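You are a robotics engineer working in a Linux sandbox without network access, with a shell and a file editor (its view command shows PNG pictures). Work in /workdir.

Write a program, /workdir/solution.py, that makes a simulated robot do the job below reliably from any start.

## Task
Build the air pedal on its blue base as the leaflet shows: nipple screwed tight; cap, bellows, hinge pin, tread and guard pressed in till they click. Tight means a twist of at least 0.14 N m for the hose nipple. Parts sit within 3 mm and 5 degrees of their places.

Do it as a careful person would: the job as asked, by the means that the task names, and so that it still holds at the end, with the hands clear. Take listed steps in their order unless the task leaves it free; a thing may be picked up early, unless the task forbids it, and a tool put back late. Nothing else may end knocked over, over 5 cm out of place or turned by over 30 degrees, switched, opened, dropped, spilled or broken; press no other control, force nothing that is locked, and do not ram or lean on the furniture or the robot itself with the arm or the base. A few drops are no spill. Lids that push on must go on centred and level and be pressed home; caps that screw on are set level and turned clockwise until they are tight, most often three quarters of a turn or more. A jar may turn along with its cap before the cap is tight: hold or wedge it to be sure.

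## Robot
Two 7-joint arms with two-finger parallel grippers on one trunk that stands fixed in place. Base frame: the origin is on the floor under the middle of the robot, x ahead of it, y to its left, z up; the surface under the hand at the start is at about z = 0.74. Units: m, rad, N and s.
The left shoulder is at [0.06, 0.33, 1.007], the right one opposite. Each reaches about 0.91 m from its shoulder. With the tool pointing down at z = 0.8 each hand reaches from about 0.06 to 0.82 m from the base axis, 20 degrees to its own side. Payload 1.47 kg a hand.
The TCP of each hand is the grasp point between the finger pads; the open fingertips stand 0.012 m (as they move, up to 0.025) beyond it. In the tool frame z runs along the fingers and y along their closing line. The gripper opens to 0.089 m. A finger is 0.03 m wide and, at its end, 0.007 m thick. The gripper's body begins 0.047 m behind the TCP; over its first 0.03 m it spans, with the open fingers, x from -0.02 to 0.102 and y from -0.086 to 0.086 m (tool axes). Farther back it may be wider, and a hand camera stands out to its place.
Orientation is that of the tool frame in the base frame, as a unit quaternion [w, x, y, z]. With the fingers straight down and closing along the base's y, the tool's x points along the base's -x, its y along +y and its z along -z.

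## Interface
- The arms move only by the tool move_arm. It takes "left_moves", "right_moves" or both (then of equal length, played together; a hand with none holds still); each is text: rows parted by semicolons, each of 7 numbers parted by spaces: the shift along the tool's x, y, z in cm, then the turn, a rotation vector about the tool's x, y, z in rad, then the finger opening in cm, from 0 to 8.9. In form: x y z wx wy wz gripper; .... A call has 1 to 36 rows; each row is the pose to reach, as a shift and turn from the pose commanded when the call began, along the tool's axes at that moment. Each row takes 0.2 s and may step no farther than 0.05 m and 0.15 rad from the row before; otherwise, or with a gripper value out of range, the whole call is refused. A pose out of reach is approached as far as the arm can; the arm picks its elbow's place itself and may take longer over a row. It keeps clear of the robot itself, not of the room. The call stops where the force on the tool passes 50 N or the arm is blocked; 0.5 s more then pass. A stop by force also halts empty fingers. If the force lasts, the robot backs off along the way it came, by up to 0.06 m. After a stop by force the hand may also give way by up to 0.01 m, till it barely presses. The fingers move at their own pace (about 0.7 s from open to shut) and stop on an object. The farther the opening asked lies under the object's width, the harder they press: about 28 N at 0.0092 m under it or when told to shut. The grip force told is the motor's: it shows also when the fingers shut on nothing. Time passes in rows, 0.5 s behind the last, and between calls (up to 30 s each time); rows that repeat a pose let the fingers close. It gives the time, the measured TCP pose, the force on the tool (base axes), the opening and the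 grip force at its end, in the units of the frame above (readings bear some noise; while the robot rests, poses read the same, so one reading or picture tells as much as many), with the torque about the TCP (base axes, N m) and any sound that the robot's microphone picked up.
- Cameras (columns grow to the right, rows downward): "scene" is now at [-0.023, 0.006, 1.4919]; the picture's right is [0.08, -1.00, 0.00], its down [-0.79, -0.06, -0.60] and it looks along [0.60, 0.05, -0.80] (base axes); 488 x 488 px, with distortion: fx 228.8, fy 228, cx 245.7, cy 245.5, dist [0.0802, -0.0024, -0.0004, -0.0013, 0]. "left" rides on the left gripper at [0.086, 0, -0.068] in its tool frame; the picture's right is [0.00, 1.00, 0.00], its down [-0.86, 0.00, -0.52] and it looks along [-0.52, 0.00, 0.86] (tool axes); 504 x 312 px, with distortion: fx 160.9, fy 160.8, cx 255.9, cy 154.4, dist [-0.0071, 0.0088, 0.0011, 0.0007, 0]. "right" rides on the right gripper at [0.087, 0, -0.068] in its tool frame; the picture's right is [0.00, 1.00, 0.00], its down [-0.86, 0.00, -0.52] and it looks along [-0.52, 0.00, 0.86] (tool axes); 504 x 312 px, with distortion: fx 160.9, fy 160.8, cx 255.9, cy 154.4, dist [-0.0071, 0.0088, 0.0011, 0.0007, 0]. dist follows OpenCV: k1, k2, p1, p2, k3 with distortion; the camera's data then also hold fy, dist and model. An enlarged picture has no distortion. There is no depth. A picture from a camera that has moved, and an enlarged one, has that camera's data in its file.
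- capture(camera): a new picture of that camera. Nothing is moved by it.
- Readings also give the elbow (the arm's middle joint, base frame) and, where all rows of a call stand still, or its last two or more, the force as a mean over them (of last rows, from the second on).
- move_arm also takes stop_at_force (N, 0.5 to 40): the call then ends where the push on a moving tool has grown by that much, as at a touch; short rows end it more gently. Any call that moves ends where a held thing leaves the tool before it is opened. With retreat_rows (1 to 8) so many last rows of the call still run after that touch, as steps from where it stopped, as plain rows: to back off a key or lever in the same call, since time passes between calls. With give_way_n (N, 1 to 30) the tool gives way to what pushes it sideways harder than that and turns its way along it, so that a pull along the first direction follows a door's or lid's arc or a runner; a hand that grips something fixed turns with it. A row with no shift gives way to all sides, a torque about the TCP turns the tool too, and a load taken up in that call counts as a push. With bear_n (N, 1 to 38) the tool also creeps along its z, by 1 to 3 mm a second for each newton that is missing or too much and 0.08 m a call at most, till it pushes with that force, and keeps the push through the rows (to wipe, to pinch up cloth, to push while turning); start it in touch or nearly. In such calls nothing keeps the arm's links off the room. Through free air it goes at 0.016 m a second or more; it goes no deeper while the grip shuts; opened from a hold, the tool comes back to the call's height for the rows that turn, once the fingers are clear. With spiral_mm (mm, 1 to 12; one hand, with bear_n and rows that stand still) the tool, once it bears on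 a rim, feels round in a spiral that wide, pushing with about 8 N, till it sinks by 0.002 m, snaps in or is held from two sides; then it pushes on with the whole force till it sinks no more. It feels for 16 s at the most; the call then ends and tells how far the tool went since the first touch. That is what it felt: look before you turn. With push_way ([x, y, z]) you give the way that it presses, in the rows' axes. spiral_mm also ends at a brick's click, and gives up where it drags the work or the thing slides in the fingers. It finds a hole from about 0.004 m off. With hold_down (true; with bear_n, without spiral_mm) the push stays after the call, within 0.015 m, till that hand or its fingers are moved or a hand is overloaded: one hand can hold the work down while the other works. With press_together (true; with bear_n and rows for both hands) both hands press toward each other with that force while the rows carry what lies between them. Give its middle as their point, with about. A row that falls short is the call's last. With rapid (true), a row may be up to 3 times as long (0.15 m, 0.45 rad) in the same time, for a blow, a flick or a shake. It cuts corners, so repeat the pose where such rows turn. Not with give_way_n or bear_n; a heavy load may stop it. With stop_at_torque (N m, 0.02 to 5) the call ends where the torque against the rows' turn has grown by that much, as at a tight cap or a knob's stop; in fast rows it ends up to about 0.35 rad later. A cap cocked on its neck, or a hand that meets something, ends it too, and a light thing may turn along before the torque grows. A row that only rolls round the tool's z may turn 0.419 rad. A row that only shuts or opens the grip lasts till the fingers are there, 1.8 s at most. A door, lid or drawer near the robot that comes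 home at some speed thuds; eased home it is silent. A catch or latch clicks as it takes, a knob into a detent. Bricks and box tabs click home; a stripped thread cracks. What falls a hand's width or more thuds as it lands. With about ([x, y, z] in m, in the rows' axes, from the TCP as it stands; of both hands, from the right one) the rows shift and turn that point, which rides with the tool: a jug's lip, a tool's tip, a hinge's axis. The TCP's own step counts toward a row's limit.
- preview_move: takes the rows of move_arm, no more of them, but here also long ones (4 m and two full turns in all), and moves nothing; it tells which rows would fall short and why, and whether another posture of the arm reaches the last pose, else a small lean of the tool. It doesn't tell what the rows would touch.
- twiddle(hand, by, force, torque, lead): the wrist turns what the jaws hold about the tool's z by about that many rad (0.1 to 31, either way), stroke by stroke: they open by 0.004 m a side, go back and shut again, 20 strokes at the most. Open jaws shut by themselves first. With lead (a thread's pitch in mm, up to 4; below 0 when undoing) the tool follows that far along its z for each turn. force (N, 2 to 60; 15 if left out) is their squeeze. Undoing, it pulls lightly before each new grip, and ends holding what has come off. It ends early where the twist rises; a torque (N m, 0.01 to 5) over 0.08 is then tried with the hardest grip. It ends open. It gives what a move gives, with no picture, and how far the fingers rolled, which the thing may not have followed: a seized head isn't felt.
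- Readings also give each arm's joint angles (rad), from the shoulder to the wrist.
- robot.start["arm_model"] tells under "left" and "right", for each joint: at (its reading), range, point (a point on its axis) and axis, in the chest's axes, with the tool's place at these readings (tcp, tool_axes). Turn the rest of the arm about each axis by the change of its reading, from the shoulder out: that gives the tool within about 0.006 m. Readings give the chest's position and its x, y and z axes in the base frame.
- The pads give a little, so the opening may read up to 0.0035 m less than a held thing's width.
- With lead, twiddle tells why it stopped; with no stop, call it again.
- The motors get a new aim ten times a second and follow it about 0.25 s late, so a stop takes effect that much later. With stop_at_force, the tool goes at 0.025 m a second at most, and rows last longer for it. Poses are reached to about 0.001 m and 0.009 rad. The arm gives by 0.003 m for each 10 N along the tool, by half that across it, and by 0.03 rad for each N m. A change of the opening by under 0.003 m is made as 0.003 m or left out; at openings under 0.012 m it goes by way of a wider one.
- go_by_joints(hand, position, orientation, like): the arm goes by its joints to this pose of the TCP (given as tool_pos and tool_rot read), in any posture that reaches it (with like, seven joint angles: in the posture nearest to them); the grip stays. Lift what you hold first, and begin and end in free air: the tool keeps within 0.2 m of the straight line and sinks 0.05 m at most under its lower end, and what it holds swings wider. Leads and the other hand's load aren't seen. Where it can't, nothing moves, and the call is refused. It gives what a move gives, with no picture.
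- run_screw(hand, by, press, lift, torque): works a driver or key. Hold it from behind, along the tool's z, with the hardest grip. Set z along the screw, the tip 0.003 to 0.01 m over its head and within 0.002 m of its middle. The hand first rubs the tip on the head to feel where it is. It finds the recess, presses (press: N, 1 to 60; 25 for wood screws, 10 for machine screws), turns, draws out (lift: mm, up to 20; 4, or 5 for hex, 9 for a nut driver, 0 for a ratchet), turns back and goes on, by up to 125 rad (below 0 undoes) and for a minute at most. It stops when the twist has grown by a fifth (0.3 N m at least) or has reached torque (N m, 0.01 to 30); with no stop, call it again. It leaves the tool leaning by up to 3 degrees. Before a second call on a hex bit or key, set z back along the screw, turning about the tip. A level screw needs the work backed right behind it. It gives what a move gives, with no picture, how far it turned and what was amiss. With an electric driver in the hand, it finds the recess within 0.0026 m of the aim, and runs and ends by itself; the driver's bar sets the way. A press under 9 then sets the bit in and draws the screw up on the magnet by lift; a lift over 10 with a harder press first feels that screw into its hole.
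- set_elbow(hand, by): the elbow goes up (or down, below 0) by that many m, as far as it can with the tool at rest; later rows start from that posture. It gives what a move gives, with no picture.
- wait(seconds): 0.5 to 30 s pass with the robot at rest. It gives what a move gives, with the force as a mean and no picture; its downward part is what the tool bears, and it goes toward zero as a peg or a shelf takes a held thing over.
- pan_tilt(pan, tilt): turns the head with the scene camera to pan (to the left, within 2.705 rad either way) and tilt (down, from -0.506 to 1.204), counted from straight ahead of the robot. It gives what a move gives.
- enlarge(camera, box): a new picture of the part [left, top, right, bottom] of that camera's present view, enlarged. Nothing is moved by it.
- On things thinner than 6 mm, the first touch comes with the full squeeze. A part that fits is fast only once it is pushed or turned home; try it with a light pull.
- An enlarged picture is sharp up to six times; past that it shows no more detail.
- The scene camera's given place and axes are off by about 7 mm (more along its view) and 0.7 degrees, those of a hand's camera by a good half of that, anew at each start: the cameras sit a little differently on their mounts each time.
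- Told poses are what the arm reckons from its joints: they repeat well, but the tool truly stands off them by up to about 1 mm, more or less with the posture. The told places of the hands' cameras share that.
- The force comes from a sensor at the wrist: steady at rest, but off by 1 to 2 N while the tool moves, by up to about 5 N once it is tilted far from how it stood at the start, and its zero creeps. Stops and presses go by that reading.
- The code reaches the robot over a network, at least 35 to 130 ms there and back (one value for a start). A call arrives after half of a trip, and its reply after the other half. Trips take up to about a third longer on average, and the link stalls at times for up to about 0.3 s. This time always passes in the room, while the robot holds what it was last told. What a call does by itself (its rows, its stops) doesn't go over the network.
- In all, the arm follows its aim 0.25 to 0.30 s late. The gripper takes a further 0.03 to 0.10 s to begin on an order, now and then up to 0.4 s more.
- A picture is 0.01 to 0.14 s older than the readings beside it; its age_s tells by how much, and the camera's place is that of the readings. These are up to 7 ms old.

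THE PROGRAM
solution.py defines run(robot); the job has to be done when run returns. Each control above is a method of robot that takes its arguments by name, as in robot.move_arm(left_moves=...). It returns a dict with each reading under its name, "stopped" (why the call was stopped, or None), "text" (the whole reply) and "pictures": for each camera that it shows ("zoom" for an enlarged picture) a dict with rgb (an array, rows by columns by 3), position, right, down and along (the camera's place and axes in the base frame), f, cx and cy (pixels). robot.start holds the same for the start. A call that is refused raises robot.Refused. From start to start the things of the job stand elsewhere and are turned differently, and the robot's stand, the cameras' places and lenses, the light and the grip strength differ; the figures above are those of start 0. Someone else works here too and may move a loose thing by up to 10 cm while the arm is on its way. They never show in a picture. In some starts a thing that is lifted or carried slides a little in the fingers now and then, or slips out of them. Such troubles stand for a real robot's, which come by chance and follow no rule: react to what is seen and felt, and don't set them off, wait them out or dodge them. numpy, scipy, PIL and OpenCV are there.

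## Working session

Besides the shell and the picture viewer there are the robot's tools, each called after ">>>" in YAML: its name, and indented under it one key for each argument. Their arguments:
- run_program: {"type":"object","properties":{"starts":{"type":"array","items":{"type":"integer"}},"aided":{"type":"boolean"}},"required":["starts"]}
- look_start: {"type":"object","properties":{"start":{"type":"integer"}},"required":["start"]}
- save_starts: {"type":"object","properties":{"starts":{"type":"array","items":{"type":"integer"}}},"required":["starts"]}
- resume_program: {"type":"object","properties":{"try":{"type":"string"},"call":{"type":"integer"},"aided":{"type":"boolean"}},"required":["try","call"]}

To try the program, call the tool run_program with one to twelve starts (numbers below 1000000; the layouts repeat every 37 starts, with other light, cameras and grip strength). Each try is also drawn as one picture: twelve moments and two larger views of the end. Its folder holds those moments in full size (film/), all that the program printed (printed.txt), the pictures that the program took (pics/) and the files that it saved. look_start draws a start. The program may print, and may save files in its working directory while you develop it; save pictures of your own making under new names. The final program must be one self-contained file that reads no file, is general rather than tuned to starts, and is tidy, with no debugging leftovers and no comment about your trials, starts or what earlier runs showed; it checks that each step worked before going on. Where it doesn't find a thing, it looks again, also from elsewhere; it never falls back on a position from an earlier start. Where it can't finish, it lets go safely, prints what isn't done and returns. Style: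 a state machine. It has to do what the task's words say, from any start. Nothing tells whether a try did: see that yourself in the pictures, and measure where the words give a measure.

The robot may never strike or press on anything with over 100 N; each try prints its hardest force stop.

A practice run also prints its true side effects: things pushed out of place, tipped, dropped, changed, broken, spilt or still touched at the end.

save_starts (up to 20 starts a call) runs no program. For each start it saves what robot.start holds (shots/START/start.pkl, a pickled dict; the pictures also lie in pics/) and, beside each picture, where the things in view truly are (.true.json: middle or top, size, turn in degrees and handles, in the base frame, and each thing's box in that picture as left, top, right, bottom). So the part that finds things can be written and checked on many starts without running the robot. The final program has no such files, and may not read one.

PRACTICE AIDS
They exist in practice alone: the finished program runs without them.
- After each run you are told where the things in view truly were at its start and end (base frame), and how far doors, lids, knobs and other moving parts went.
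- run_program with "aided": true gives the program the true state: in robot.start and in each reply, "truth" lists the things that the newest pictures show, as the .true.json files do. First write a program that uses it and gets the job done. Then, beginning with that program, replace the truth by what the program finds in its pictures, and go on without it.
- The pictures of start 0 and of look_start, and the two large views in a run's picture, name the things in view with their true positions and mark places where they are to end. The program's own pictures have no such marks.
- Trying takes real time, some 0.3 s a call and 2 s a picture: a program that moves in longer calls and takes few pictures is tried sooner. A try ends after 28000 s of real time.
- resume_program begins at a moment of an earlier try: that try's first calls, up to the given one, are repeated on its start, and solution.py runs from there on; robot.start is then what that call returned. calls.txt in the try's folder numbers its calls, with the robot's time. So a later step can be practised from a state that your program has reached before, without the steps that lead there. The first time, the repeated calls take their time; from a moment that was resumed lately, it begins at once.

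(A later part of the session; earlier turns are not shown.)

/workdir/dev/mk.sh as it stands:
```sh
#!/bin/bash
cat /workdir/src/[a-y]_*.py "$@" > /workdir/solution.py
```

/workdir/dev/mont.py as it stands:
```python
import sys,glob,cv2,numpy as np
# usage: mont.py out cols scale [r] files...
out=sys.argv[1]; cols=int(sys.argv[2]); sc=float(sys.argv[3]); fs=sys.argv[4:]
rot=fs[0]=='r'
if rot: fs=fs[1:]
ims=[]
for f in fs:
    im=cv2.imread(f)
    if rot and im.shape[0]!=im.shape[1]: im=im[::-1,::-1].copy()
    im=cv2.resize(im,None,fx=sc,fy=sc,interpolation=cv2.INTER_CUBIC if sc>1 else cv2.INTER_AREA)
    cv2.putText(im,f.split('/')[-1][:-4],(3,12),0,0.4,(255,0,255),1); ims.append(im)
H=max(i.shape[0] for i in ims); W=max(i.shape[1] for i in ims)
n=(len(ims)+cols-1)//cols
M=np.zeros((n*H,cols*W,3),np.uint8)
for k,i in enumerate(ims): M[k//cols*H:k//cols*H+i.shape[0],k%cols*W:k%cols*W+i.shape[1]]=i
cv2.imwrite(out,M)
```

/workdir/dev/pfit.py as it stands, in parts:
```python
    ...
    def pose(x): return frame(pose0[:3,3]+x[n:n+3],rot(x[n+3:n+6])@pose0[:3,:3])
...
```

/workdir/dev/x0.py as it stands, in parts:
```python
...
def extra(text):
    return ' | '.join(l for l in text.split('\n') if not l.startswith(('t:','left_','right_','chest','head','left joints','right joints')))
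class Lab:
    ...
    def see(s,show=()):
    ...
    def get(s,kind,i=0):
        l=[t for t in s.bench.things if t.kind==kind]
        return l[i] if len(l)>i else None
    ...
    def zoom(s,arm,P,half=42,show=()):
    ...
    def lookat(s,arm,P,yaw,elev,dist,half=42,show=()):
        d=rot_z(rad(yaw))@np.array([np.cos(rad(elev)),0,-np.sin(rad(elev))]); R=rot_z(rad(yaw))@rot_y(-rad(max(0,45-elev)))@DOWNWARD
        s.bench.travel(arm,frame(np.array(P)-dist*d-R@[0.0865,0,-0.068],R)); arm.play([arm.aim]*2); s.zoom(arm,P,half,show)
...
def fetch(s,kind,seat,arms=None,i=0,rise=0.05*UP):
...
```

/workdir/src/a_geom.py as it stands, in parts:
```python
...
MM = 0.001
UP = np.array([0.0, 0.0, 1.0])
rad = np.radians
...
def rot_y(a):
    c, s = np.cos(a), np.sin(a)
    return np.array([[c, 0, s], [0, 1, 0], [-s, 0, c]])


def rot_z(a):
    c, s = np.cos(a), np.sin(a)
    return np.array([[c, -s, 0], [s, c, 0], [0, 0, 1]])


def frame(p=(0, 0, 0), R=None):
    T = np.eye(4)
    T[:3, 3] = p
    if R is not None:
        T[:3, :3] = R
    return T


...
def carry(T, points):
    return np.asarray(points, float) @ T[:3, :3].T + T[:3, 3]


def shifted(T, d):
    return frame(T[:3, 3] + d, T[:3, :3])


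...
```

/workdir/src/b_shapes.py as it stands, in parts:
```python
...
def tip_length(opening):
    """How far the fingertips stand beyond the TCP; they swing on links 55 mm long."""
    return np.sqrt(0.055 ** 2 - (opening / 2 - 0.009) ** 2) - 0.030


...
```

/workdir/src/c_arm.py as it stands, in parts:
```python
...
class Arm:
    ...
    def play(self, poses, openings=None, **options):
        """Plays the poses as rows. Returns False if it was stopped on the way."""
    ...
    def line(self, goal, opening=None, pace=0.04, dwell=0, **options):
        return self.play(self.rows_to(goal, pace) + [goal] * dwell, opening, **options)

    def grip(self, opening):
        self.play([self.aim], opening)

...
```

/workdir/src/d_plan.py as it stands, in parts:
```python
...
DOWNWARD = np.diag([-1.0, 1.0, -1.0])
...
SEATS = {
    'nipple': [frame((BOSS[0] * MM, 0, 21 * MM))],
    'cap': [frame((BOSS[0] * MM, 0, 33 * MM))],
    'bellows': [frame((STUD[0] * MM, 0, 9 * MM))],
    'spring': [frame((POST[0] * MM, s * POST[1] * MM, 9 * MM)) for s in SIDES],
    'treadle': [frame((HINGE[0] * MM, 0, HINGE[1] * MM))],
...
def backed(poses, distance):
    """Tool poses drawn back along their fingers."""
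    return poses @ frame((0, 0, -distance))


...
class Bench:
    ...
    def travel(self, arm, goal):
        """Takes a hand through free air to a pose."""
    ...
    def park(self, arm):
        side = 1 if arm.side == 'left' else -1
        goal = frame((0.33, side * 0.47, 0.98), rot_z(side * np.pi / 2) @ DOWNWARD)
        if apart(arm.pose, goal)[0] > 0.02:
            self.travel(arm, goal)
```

>>> resume_program:
  try: "017_start0"
  call: 36
  aided: true

```text
start 0: the program ran to its end; ended at 118 s after 51 calls; force stops 0; side effects: none; picture: runs/020_start0/film.png
truly, at the start (base frame, m): return spring middle [0.729, 0.003, 0.755], turned -79.0 degrees; return spring middle [0.673, -0.165, 0.755], turned -70.0 degrees; pedal treadle middle [0.663, 0.154, 0.753], turned 91.0 degrees; hose nipple middle [0.471, -0.1, 0.752], turned -156.0 degrees; dust cap middle [0.429, -0.05, 0.747], turned -69.0 degrees; air bellows middle [0.416, 0.058, 0.755], turned -24.0 degrees; hinge pin middle [0.51, -0.241, 0.757], turned -40.0 degrees; ribbed tread middle [0.389, 0.177, 0.746], turned 147.0 degrees; toe guard middle [0.661, 0.289, 0.765], turned -36.0 degrees; tread rest middle [0.54, 0.235, 0.748], turned -90.0 degrees; pedal base middle [0.594, 0.0, 0.763], turned -90.0 degrees; pedal parts board middle [0.54, -0.23, 0.75], turned -51.0 degrees; shaft cap middle [0.532, 0.464, 0.756], turned -90.0 degrees
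truly, at the end (base frame, m): return spring middle [0.729, 0.003, 0.755], turned -79.0 degrees; return spring middle [0.673, -0.165, 0.755], turned -70.0 degrees; pedal treadle middle [0.663, 0.154, 0.753], turned 91.0 degrees; hose nipple middle [0.672, 0.005, 0.772], turned 111.0 degrees; dust cap middle [0.429, -0.05, 0.747], turned -69.0 degrees; air bellows middle [0.416, 0.058, 0.755], turned -24.0 degrees; hinge pin middle [0.51, -0.241, 0.757], turned -40.0 degrees; ribbed tread middle [0.389, 0.177, 0.746], turned 147.0 degrees; toe guard middle [0.661, 0.289, 0.765], turned -36.0 degrees; pedal base middle [0.593, 0.003, 0.763], turned -89.0 degrees; leaflet middle [0.871, 0.022, 0.873], turned -89.0 degrees; pedal parts board middle [0.54, -0.23, 0.75], turned -51.0 degrees; tread rest middle [0.54, 0.235, 0.748], turned -90.0 degrees; bench motor cord middle [0.751, -0.409, 0.753]; bench motor plug middle [0.843, -0.445, 0.751], turned -180.0 degrees; green motor wire middle [0.576, -0.509, 0.748]
down l: pos [ 0.6682 -0.0009  0.7958] err [-0.  0.  0.] F [-0.3  0.3  0.2] M [-0.05 -0.02 -0.01] open 0.0359  | 
  M -0.03 -0.05 yaw 50.0 [-0.2 -0.5  2.5] t: 50.4 
  M 0.02 -0.04 yaw 50.2 [-0.2  1.1  0. ] t: 56.0 
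  M 0.01 -0.01 yaw 50.3 [-1.7  1.9  0.3] t: 61.6 
  M 0.01 -0.01 yaw 50.2 [-0.8  2.1  0.7] t: 67.2 
  M 0.02 0.0 yaw 50.5 [2.  1.1 0.5] t: 72.9 
  M 0.02 -0.01 yaw 50.3 [-3.1  4.5  1.5] t: 78.7 
  M -0.02 0.01 yaw 50.2 [0.1 2.1 0.3] t: 84.8 
  M 0.01 -0.01 yaw 50.1 [-3.4  3.5  3.2] t: 90.6 
  M 0.02 -0.01 yaw 50.2 [-1.   3.1  1. ] t: 97.0 
  M 0.0 -0.08 yaw 117.1 [ 4.3 -2.   0. ] t: 102.3 stopped in row 5 (left hand): the torque grew by the amount asked; the commanded pose is now the measured one
  TRUE nipple [0.673, 0.003, 0.772] yaw 131.0 tilt 0 [0.754, 0.789]
  TRUE base [0.594, 0.002, 0.763] yaw -89.0 tilt 0 [0.74, 0.787]
still [-0.04 -0.18 -0.12]
still [-0.02 -0.17 -0.09]
2.5 yaw 116.3 [-0.05 -0.25  0.08] [ 5.  -4.7  0.4] 
5.0 yaw 113.8 [-0.09 -0.15  0.12] [ 6.2 -4.2  0.3] 
7.5 yaw 111.1 [-0.02 -0.12  0.16] [ 6.8 -4.7  0.3] 
10.0 yaw 109.0 [-0.12 -0.19  0.14] [ 3.4 -3.1  0.2] 
12.5 yaw 106.4 [-0.11 -0.22  0.17] [ 3.8 -3.8  0.3] 
15.0 yaw 104.0 [-0.05 -0.15  0.2 ] [ 3.6 -3.5  0.1] 
17.5 yaw 101.5 [-0.06 -0.19  0.15] [ 3.8 -3.4  0.6] 
20.0 yaw 99.1 [-0.07 -0.22  0.22] [ 3.2 -3.6  0.4] 
22.5 yaw 96.6 [-0.08 -0.16  0.22] [ 3.7 -3.8  0.5] 
25.0 yaw 94.1 [-0.03  0.03  0.32] [ 2.5 -3.2  0.4] 
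27.5 yaw 91.5 [-0.07  0.04  0.24] [ 4.4 -4.   0.3] 
30.0 yaw 89.2 [ 0.04 -0.08  0.3 ] [ 0.7 -3.   1.6] 
open [-0.01  0.01 -0.02]
  TRUE nipple [0.672, 0.005, 0.772] yaw 111.0 tilt 0 [0.754, 0.789]
  TRUE base [0.593, 0.003, 0.763] yaw -89.0 tilt 0 [0.74, 0.787]
```

```bash
cd /workdir; head -20 runs/020_start0/printed.txt
```

```text
down l: pos [ 0.6682 -0.0009  0.7958] err [-0.  0.  0.] F [-0.3  0.3  0.2] M [-0.05 -0.02 -0.01] open 0.0359  | 
  M -0.03 -0.05 yaw 50.0 [-0.2 -0.5  2.5] t: 50.4 
  M 0.02 -0.04 yaw 50.2 [-0.2  1.1  0. ] t: 56.0 
  M 0.01 -0.01 yaw 50.3 [-1.7  1.9  0.3] t: 61.6 
  M 0.01 -0.01 yaw 50.2 [-0.8  2.1  0.7] t: 67.2 
  M 0.02 0.0 yaw 50.5 [2.  1.1 0.5] t: 72.9 
  M 0.02 -0.01 yaw 50.3 [-3.1  4.5  1.5] t: 78.7 
  M -0.02 0.01 yaw 50.2 [0.1 2.1 0.3] t: 84.8 
  M 0.01 -0.01 yaw 50.1 [-3.4  3.5  3.2] t: 90.6 
  M 0.02 -0.01 yaw 50.2 [-1.   3.1  1. ] t: 97.0 
  M 0.0 -0.08 yaw 117.1 [ 4.3 -2.   0. ] t: 102.3 stopped in row 5 (left hand): the torque grew by the amount asked; the commanded pose is now the measured one
  TRUE nipple [0.673, 0.003, 0.772] yaw 131.0 tilt 0 [0.754, 0.789]
  TRUE base [0.594, 0.002, 0.763] yaw -89.0 tilt 0 [0.74, 0.787]
still [-0.04 -0.18 -0.12]
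still [-0.02 -0.17 -0.09]
2.5 yaw 116.3 [-0.05 -0.25  0.08] [ 5.  -4.7  0.4] 
5.0 yaw 113.8 [-0.09 -0.15  0.12] [ 6.2 -4.2  0.3] 
7.5 yaw 111.1 [-0.02 -0.12  0.16] [ 6.8 -4.7  0.3] 
10.0 yaw 109.0 [-0.12 -0.19  0.14] [ 3.4 -3.1  0.2] 
12.5 yaw 106.4 [-0.11 -0.22  0.17] [ 3.8 -3.8  0.3] 
```

```bash
cd /workdir; sed -i "s/'nipple': \[frame((BOSS\[0\] \* MM, 0, 21 \* MM))\]/'nipple': [frame((BOSS[0] * MM, 0, 23 * MM))]/; s/'cap': \[frame((BOSS\[0\] \* MM, 0, 33 \* MM))\]/'cap': [frame((BOSS[0] * MM, 0, 35 * MM))]/" src/d_plan.py
cat >> dev/x0.py <<'E'
def curve(s,arm,start,way,n,step=0.001,limit=32):
    f0=arm.force.copy(); out=[]
    for k in range(1,n+1):
        arm.play([shifted(start,way*step*k)]); f=arm.force-f0
        out.append('%.1f:%.1f(%.0f)%s'%((arm.pose[:3,3]-start[:3,3])@way*1000,-f@way,np.linalg.norm(f-(f@way)*way),extra(arm.text)))
        if -f@way>limit or arm.stopped: break
    print('curve',' '.join(out))
def presser(P,yaw=180,tilt=0):
    R=rot_z(rad(yaw))@rot_y(rad(tilt))@DOWNWARD
    return frame(np.array(P)-R@[14.5*MM*np.sign(-R[2,0])*(tilt!=0),0,tip_length(0)],R)
E
cat > dev/x3.py <<'E'
def run(robot):
    s=Lab(robot); b=s.bench; s.L.asked=0.036
    s.zoom(s.R,[0.672,0.005,0.768]); s.L.line(shifted(s.L.aim,0.06*UP)); s.zoom(s.R,[0.672,0.005,0.768])
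    s.see()
    for a in s.arms: b.park(a)
    s.see(); N=s.get('nipple').pose[:3,3]; seat=frame((N[0],N[1],0.775))
    arm,t,w,place=fetch(s,'cap',shifted(seat,0.004*UP)); place=shifted(place,-0.004*UP)
    s.zoom(arm,carry(arm.pose,[0,0,0.018]),50,['cap'])
    b.travel(arm,shifted(place,0.05*UP)); arm.line(shifted(place,0.017*UP),dwell=2); s.zoom(arm,carry(seat,[0,0,0.01]),60,['cap','nipple'])
    other=s.arms[arm is s.L]; s.lookat(other,carry(seat,[0,0,0.008]),90 if other is s.R else -90,15,0.2)
    curve(s,arm,arm.aim,-UP,22,limit=25); s.zoom(other,carry(seat,[0,0,0.008]),42,['cap','nipple'])
    arm.grip(w+0.012); arm.load=None; arm.line(backed(arm.aim,0.06),dwell=1); s.zoom(other,carry(seat,[0,0,0.008]),42,['cap','nipple'])
    b.park(other)
    s.see(); seat=s.base.pose@SEATS['bellows'][0]
    arm,t,w,place=fetch(s,'bellows',seat); s.zoom(arm,carry(arm.pose,[0,0,0.018]),70,['bellows'])
    b.travel(arm,shifted(place,0.05*UP)); arm.line(shifted(place,0.012*UP),dwell=2); s.zoom(arm,carry(seat,[0,0,0.01]),100,['bellows'])
    curve(s,arm,arm.aim,-UP,20,limit=25); s.zoom(arm,carry(seat,[0,0,0.01]),100,['bellows','base'])
    arm.grip(w+0.012); arm.load=None; arm.line(backed(arm.aim,0.06),dwell=1); s.zoom(arm,carry(seat,[0,0,0.01]),70,['bellows','base'])
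    for i in (0,1):
        b.park(arm); s.see(); seat=s.base.pose@SEATS['spring'][i]
        k=[j for j,t in enumerate([t for t in b.things if t.kind=='spring']) if t.pose[2,3]<0.745][0]
        arm,t,w,place=fetch(s,'spring',seat,i=k); s.zoom(arm,carry(arm.pose,[0,0,0.018]),70,['spring'])
        b.travel(arm,shifted(place,0.06*UP)); arm.line(shifted(place,0.019*UP),dwell=2); s.zoom(arm,carry(seat,[0,0,0.02]),80)
        curve(s,arm,arm.aim,-UP,12,0.002,limit=8)
        arm.grip(w+0.008); arm.load=None; arm.line(backed(arm.aim,0.06),dwell=1); s.zoom(arm,carry(seat,[0,0,0.01]),70,['spring','base'])
E
bash dev/mk.sh dev/truthpose.py dev/x0.py dev/x3.py; tail -1 runs/020_start0/calls.txt
```

```text
87 117.5 s enlarge
```

>>> resume_program:
  try: "020_start0"
  call: 87
  aided: true

```text
start 0: the program crashed; ended at 140 s after 17 calls; force stops 0; side effects: fp cap is still touched; picture: runs/021_start0/film.png
truly, at the start (base frame, m): return spring middle [0.729, 0.003, 0.755], turned -79.0 degrees; return spring middle [0.673, -0.165, 0.755], turned -70.0 degrees; pedal treadle middle [0.663, 0.154, 0.753], turned 91.0 degrees; hose nipple middle [0.471, -0.1, 0.752], turned -156.0 degrees; dust cap middle [0.429, -0.05, 0.747], turned -69.0 degrees; air bellows middle [0.416, 0.058, 0.755], turned -24.0 degrees; hinge pin middle [0.51, -0.241, 0.757], turned -40.0 degrees; ribbed tread middle [0.389, 0.177, 0.746], turned 147.0 degrees; toe guard middle [0.661, 0.289, 0.765], turned -36.0 degrees; tread rest middle [0.54, 0.235, 0.748], turned -90.0 degrees; pedal base middle [0.594, 0.0, 0.763], turned -90.0 degrees; pedal parts board middle [0.54, -0.23, 0.75], turned -51.0 degrees; shaft cap middle [0.532, 0.464, 0.756], turned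 -90.0 degrees
truly, at the end (base frame, m): return spring middle [0.729, 0.003, 0.755], turned -79.0 degrees; return spring middle [0.673, -0.165, 0.755], turned -70.0 degrees; pedal treadle middle [0.663, 0.154, 0.753], turned 91.0 degrees; hose nipple middle [0.672, 0.005, 0.772], turned 111.0 degrees; dust cap middle [0.429, -0.05, 0.808], turned -157.0 degrees; air bellows middle [0.416, 0.058, 0.755], turned -24.0 degrees; hinge pin middle [0.51, -0.241, 0.757], turned -40.0 degrees; ribbed tread middle [0.389, 0.177, 0.746], turned 147.0 degrees; toe guard middle [0.661, 0.289, 0.765], turned -36.0 degrees; pedal base middle [0.593, 0.003, 0.763], turned -89.0 degrees; pedal parts board middle [0.54, -0.23, 0.75], turned -51.0 degrees; tread rest middle [0.54, 0.235, 0.748], turned -90.0 degrees; green spade terminal middle [0.509, -0.586, 0.743], turned -180.0 degrees; green motor wire middle [0.576, -0.509, 0.748]; black spade terminal middle [0.549, -0.586, 0.743], turned -180.0 degrees; black motor wire middle [0.598, -0.525, 0.75]
plan cap left 0 inf tilt   0 yaw  -69 camv | tilt  90 yaw -180 cam^
down l: pos [ 0.4282 -0.0484  0.7662] err [-0.3  0.2 -0.3] F [ 0.  -0.2 -0.4] M [0.04 0.01 0.01] open 0.0329  | 
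grip l: pos [ 0.4282 -0.0484  0.7663] err [-0.3  0.2 -0.2] F [ 0.   0.  -0.1] M [0.02 0.01 0.01] open 0.0148  | 
lift l: pos [ 0.4282 -0.0486  0.8267] err [-0.3 -0.   0.2] F [ 0.  -0.1  0. ] M [ 0.02  0.01 -0.01] open 0.0148  | 
  TRUE cap [0.429, -0.05, 0.808] yaw -157.0 tilt 90 [0.8, 0.815]
Traceback (most recent call last):
  File "solution.py", line 972, in run
    b.travel(arm,shifted(place,0.05*UP)); arm.line(shifted(place,0.017*UP),dwell=2); s.zoom(arm,carry(seat,[0,0,0.01]),60,['cap','nipple'])
    ~~~~~~~~^^^^^^^^^^^^^^^^^^^^^^^^^^^^
  File "solution.py", line 854, in travel
    raise Setback('the %s arm has no free way' % arm.side)
<run_path>.Setback: the left arm has no free way
```

```bash
cd /workdir; head -c 2500 runs/021_start0/printed.txt;  python3 dev/mont.py /tmp/m.png 4 0.75 r $(ls runs/021_start0/pics/*zoom.png | tail -20)
```

```text
plan cap left 0 inf tilt   0 yaw  -69 camv | tilt  90 yaw -180 cam^
down l: pos [ 0.4282 -0.0484  0.7662] err [-0.3  0.2 -0.3] F [ 0.  -0.2 -0.4] M [0.04 0.01 0.01] open 0.0329  | 
grip l: pos [ 0.4282 -0.0484  0.7663] err [-0.3  0.2 -0.2] F [ 0.   0.  -0.1] M [0.02 0.01 0.01] open 0.0148  | 
lift l: pos [ 0.4282 -0.0486  0.8267] err [-0.3 -0.   0.2] F [ 0.  -0.1  0. ] M [ 0.02  0.01 -0.01] open 0.0148  | 
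  TRUE cap [0.429, -0.05, 0.808] yaw -157.0 tilt 90 [0.8, 0.815]
Traceback (most recent call last):
  File "solution.py", line 972, in run
    b.travel(arm,shifted(place,0.05*UP)); arm.line(shifted(place,0.017*UP),dwell=2); s.zoom(arm,carry(seat,[0,0,0.01]),60,['cap','nipple'])
    ~~~~~~~~^^^^^^^^^^^^^^^^^^^^^^^^^^^^
  File "solution.py", line 854, in travel
    raise Setback('the %s arm has no free way' % arm.side)
<run_path>.Setback: the left arm has no free way
```

View /tmp/m.png

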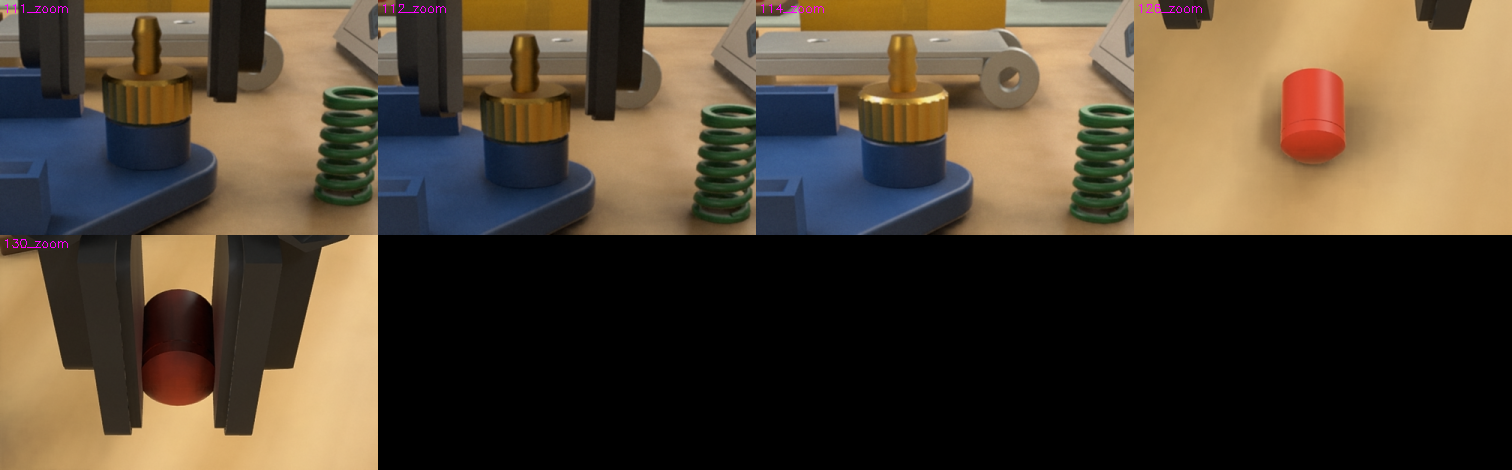

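```bash
cd /workdir; ls; ls src dev; wc -l src/*.py dev/*.py; cat src/a_geom.py
```

```text
dev
pics
runs
shots
solution.py
src
start0
tr.py
tr2.py
dev:
e1.py
e2.py
e3.py
e4.py
e5.py
e6.py
ld.py
lib0.py
look.py
mk.sh
mont.py
pfit.py
planall.py
truthpose.py
vt.py
x0.py
x1.py
x2.py
x3.py

src:
a_geom.py
b_shapes.py
c_arm.py
d_plan.py
  325 src/a_geom.py
  104 src/b_shapes.py
  148 src/c_arm.py
  286 src/d_plan.py
    9 dev/e1.py
   23 dev/e2.py
   31 dev/e3.py
   33 dev/e4.py
   37 dev/e5.py
   38 dev/e6.py
   10 dev/ld.py
   58 dev/lib0.py
    5 dev/look.py
   16 dev/mont.py
   33 dev/pfit.py
   23 dev/planall.py
   28 dev/truthpose.py
   35 dev/vt.py
   72 dev/x0.py
   11 dev/x1.py
   24 dev/x2.py
   25 dev/x3.py
 1374 total
import collections
import functools
import itertools

import cv2
import numpy as np
from scipy.spatial import ConvexHull
from scipy.spatial.transform import Rotation

MM = 0.001
UP = np.array([0.0, 0.0, 1.0])
rad = np.radians


# ----------------------------------------------------------------------------
# Rigid motions (4 x 4 matrices) and convex solids
# ----------------------------------------------------------------------------

def rot(w):
    return Rotation.from_rotvec(w).as_matrix()


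def rotvec(R):
    return Rotation.from_matrix(R).as_rotvec()


def rot_x(a):
    c, s = np.cos(a), np.sin(a)
    return np.array([[1, 0, 0], [0, c, -s], [0, s, c]])


def rot_y(a):
    c, s = np.cos(a), np.sin(a)
    return np.array([[c, 0, s], [0, 1, 0], [-s, 0, c]])


def rot_z(a):
    c, s = np.cos(a), np.sin(a)
    return np.array([[c, -s, 0], [s, c, 0], [0, 0, 1]])


def frame(p=(0, 0, 0), R=None):
    T = np.eye(4)
    T[:3, 3] = p
    if R is not None:
        T[:3, :3] = R
    return T


def inv(T):
    return frame(-T[:3, :3].T @ T[:3, 3], T[:3, :3].T)


def carry(T, points):
    return np.asarray(points, float) @ T[:3, :3].T + T[:3, 3]


def shifted(T, d):
    return frame(T[:3, 3] + d, T[:3, :3])


def turned(T, w, centre):
    """T turned by the rotation vector w about a point, both in the outer frame."""
    R = rot(w)
    return frame(centre + R @ (T[:3, 3] - centre), R @ T[:3, :3])


def unit(v):
    v = np.asarray(v, float)
    return v / (np.linalg.norm(v, axis=-1, keepdims=True) + 1e-12)


def heading(v):
    return np.arctan2(v[1], v[0])


def wrap(a):
    return (a + np.pi) % (2 * np.pi) - np.pi


def angle(u, v):
    return np.arccos(np.clip(unit(u) @ unit(v), -1, 1))


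def swing(u, v):
    """The shortest rotation vector that takes direction u to direction v."""
    return unit(np.cross(u, v)) * angle(u, v)


class Solid:
    """A convex body given by its corners in mm. drawn: 2 all edges show, 1 its outline, 0 none."""

    def __init__(self, corners, drawn=2):
        self.corners = np.asarray(corners, float) * MM
        self.drawn = drawn
        hull = ConvexHull(self.corners)
        eq = hull.equations
        self.planes = eq[np.unique(np.round(eq * [1, 1, 1, 100], 4) + 0.0, axis=0, return_index=True)[1]]
        i, k = np.nonzero(hull.neighbors > np.arange(len(eq))[:, None])
        j = hull.neighbors[i, k]
        bend = np.sum(eq[i, :3] * eq[j, :3], axis=1)
        i, j, k, bend = (a[bend < 0.9999] for a in (i, j, k, bend))
        self.edges = np.stack([hull.simplices[i, (k + 1) % 3], hull.simplices[i, (k + 2) % 3]], 1)
        self.sides = np.stack([eq[i, :3], eq[j, :3]], 1)
        self.sharp = bend < 0.85
        self.middle = (self.corners.min(0) + self.corners.max(0)) / 2
        self.half = self.corners.max(0) - self.middle
        self.radius = np.linalg.norm(self.corners - self.middle, axis=1).max()

    def gap(self, points, within):
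        """How far points (3 x n) lie outside: never overstated, and closely reckoned if under within."""
        gap = np.linalg.norm(np.maximum(np.abs(points - self.middle[:, None]) - self.half[:, None], 0), axis=0)
        near = np.nonzero(gap < within)[0]
        faces = (np.ascontiguousarray(self.planes[:, :3]) @ points[:, near] + self.planes[:, 3:]).max(0)
        gap[near] = np.where(faces > 0, np.maximum(gap[near], faces), faces)
        return gap

    def hides(self, points, eye, skin=0.00015):
        a = points @ self.planes[:, :3].T + self.planes[:, 3] + skin
        b = self.planes[:, :3] @ eye + self.planes[:, 3] + skin
        t = a / np.where(np.abs(a - b) < 1e-12, 1e-12, a - b)
        enter = np.where(a > 0, np.where(b > 0, 9.0, t), 0.0).max(1)
        leave = np.where((a <= 0) & (b > 0), t, 1.0).min(1)
        return enter < leave


class Mark:
    """A closed line (mm) on a face with the given normal, such as the rim of a hole."""

    def __init__(self, corners, normal):
        self.corners = np.asarray(corners, float) * MM
        n = len(self.corners)
        self.edges = np.stack([np.arange(n), (np.arange(n) + 1) % n], 1)
        self.normal = np.asarray(normal, float)


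def ring(r, level, at=(0, 0), axis=2, n=32):
    t = (np.arange(n) + 0.5) * 2 * np.pi / n
    return np.insert(np.stack([at[0] + r * np.cos(t), at[1] + r * np.sin(t)], 1), axis, level, axis=1)


def lathe(profile, at=(0, 0), axis=2, n=32, drawn=2):
    return Solid(np.vstack([ring(r, level, at, axis, n) for r, level in profile]), drawn)


def prism(outline, low, high, axis=2, drawn=2):
    outline = np.asarray(outline, float)
    return Solid(np.vstack([np.insert(outline, axis, level, axis=1) for level in (low, high)]), drawn)


def block(x, y, z, drawn=2):
    return Solid(list(itertools.product(x, y, z)), drawn)


def arc(at, r, start, end, n=6):
    t = rad(np.linspace(start, end, n))
    return np.stack([at[0] + r * np.cos(t), at[1] + r * np.sin(t)], 1)


class Shape:
    """A rigid thing: convex solids, and marks on their faces."""

    def __init__(self, solids, marks=()):
        self.solids, self.marks = list(solids), list(marks)
        self.corners = np.vstack([s.corners for s in self.solids + self.marks])
        self.middle = (self.corners.min(0) + self.corners.max(0)) / 2
        self.radius = np.linalg.norm(self.corners - self.middle, axis=1).max()

    def gap(self, points, within=np.inf):
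        points = np.ascontiguousarray(np.transpose(points))
        return np.min([s.gap(points, within) for s in self.solids], axis=0)

    def hides(self, points, eye):
        hidden = np.zeros(len(points), bool)
        ray = unit(points - eye)
        for s in self.solids:
            near = ~hidden & (np.linalg.norm(np.cross(ray, s.middle - eye), axis=1) < s.radius)
            if near.any():
                hidden[near] = s.hides(points[near], eye)
        return hidden

    def seen_edges(self, eye):
        """Corner pairs of the edges that face the eye, and for outline edges their outward side."""
        pairs, outward, first = [], [], 0
        for s in self.solids:
            if s.drawn:
                ray = unit(eye - s.corners[s.edges[:, 0]])
                facing = np.einsum('eij,ej->ei', s.sides, ray)
                outline = (facing[:, 0] > 0) != (facing[:, 1] > 0)
                keep = outline | ((facing > 0.05).all(1) & s.sharp & (s.drawn == 2))
                pairs.append(s.edges[keep] + first)
                outward.append((s.sides.sum(1) * outline[:, None])[keep])
            first += len(s.corners)
        for m in self.marks:
            if unit(eye - m.corners.mean(0)) @ m.normal > 0.2:
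                pairs.append(m.edges + first)
                outward.append(np.zeros((len(m.edges), 3)))
            first += len(m.corners)
        return np.vstack(pairs), np.vstack(outward)


# ----------------------------------------------------------------------------
# Pictures
# ----------------------------------------------------------------------------

class View:
    """A picture with its camera. mount: the camera's error in its own axes (shift, turn)."""

    def __init__(self, data, mount=None):
        self.rgb = np.asarray(data['rgb'])
        self.height, self.width = self.rgb.shape[:2]
        axes = np.array([data['right'], data['down'], data['along']], float).T
        u, _, vt = np.linalg.svd(axes)
        self.told = frame(data['position'], u @ vt)
        self.f = np.array([data['f'], data.get('fy', data['f'])], float)
        self.centre = np.array([data['cx'], data['cy']], float)
        self.dist = data.get('dist')
        self.remount(np.zeros(6) if mount is None else mount)
        self.smooth = cv2.GaussianBlur(self.rgb.astype(np.float32), (0, 0), 0.8)

    def remount(self, mount):
        self.pose = self.told @ frame(mount[:3], rot(mount[3:6]))
        self.eye = self.pose[:3, 3]

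    def depth(self, points):
        return (np.asarray(points) - self.eye) @ self.pose[:3, 2]

    def project(self, points):
        q = (np.asarray(points) - self.eye) @ self.pose[:3, :3]
        xy = q[..., :2] / np.maximum(q[..., 2:], 1e-3)
        if self.dist is not None:
            r2 = np.minimum(np.sum(xy ** 2, -1, keepdims=True), 6.0)
            xy = xy * (1 + r2 * (self.dist[0] + r2 * self.dist[1]))
        return xy * self.f + self.centre - 0.5

    def rays(self, pixels):
        xy = bent = (np.asarray(pixels, float) + 0.5 - self.centre) / self.f
        if self.dist is not None:
            for _ in range(6):
                r2 = np.sum(xy ** 2, -1, keepdims=True)
                xy = bent / (1 + r2 * (self.dist[0] + r2 * self.dist[1]))
        return np.concatenate([xy, np.ones_like(xy[..., :1])], -1) @ self.pose[:3, :3].T

    def on_level(self, pixels, z):
        d = self.rays(pixels)
        return self.eye + d * ((z - self.eye[2]) / np.minimum(d[..., 2:], -1e-3))

    def inside(self, pixels, margin=0):
        size = np.array([self.width, self.height])
        return ((pixels >= margin) & (pixels <= size - 1 - margin)).all(-1)

    def sample(self, image, pixels):
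        p = np.asarray(pixels, np.float32)
        flat = p.reshape(len(p), -1, 2)
        out = cv2.remap(image, flat[..., 0], flat[..., 1], cv2.INTER_LINEAR, borderMode=cv2.BORDER_REPLICATE)
        return out.reshape(p.shape[:-1] + image.shape[2:])


class Outline:
    """Points along the edges of a shape that a view should show."""

    def __init__(self, view, shape, pose, covers=(), spacing=5.0):
        eye = carry(inv(pose), view.eye)
        pairs, outward = shape.seen_edges(eye)
        ends = view.project(carry(pose, shape.corners))[pairs]
        length = np.minimum(np.linalg.norm(ends[:, 1] - ends[:, 0], axis=1), 2000)
        total = np.cumsum(length)
        marks = np.arange(spacing / 2, total[-1], spacing)
        k = np.searchsorted(total, marks)
        self.pairs, self.share = pairs[k], (1 - (total[k] - marks) / length[k])[:, None]
        self.outward = outward[k]
        along = unit(ends[k, 1] - ends[k, 0])
        self.normals = along[:, ::-1] * [1, -1]
        self.points = self.on(shape.corners)
        world = carry(pose, self.points)
        self.pixels = view.project(world)
        self.keep(view.inside(self.pixels, 4) & (view.depth(world) > 0.02))
        self.keep(~shape.hides(self.points, eye))
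        for other, T in covers:
            back = inv(T)
            self.keep(~other.hides(carry(back @ pose, self.points), carry(back, view.eye)))
        beyond = view.project(carry(pose, self.points + 0.0002 * self.outward)) - self.pixels
        self.normals[np.sum(beyond * self.normals, 1) < 0] *= -1

    def on(self, corners):
        return corners[self.pairs[:, 0]] * (1 - self.share) + corners[self.pairs[:, 1]] * self.share

    def keep(self, which):
        for name in ('pairs', 'share', 'outward', 'normals', 'points', 'pixels'):
            setattr(self, name, getattr(self, name)[which])

    def search(self, view, reach):
        """Finds the nearest strong colour step across each point: sets found (pixels) and weight."""
        n = len(self.points)
        if n == 0:
            self.found, self.weight, self.offset = np.zeros((0, 2)), np.zeros(0), np.zeros(0)
            return
        steps = np.arange(-int(np.ceil(reach)) - 2, int(np.ceil(reach)) + 3)
        along = self.normals[:, ::-1] * [1, -1]
        grid = (self.pixels[:, None, None] + steps[None, :, None, None] * self.normals[:, None, None]
                + np.array([-1.5, 0, 1.5])[None, None, :, None] * along[:, None, None])
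        colour = view.sample(view.smooth, grid).mean(2)
        slope = np.linalg.norm(colour[:, 2:] - colour[:, :-2], axis=2) / 2
        mid = slope[:, 1:-1]
        peak = (mid >= slope[:, :-2]) & (mid >= slope[:, 2:])
        score = peak * np.sqrt(np.minimum(mid, 25)) * np.exp(-0.5 * (steps[2:-2] / (0.7 * reach)) ** 2)
        k, rows = score.argmax(1), np.arange(n)
        a, b, c = slope[rows, k], slope[rows, k + 1], slope[rows, k + 2]
        self.offset = steps[k + 2] + np.clip(0.5 * (a - c) / np.minimum(a - 2 * b + c, -1e-6), -0.5, 0.5)
        self.found = self.pixels + self.offset[:, None] * self.normals
        self.weight = np.clip((b - 2.5) / 8, 0, 1) * peak[rows, k]


def solve(residuals, x, weight, scale, spread, prior=None, rounds=3):
    """Robust Gauss-Newton with a Gaussian prior; returns the solution and its covariance."""
    x = np.array(x, float)
    prior = np.zeros(len(x)) if prior is None else prior
    r = residuals(x)
    J = np.stack([(residuals(x + 1e-5 * e) - r) / 1e-5 for e in np.eye(len(x))], 1)
    step, stiff = np.zeros(len(x)), 1 / np.asarray(spread, float) ** 2
    for _ in range(rounds):
        w = weight / (1 + ((r + J @ step) / scale) ** 2) ** 2 / max(1.0, scale) ** 2
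        H = J.T @ (J * w[:, None]) + np.diag(stiff)
        step = -np.linalg.solve(H, J.T @ (w * r) + stiff * (x - prior))
    return x + step, np.linalg.inv(H)
```

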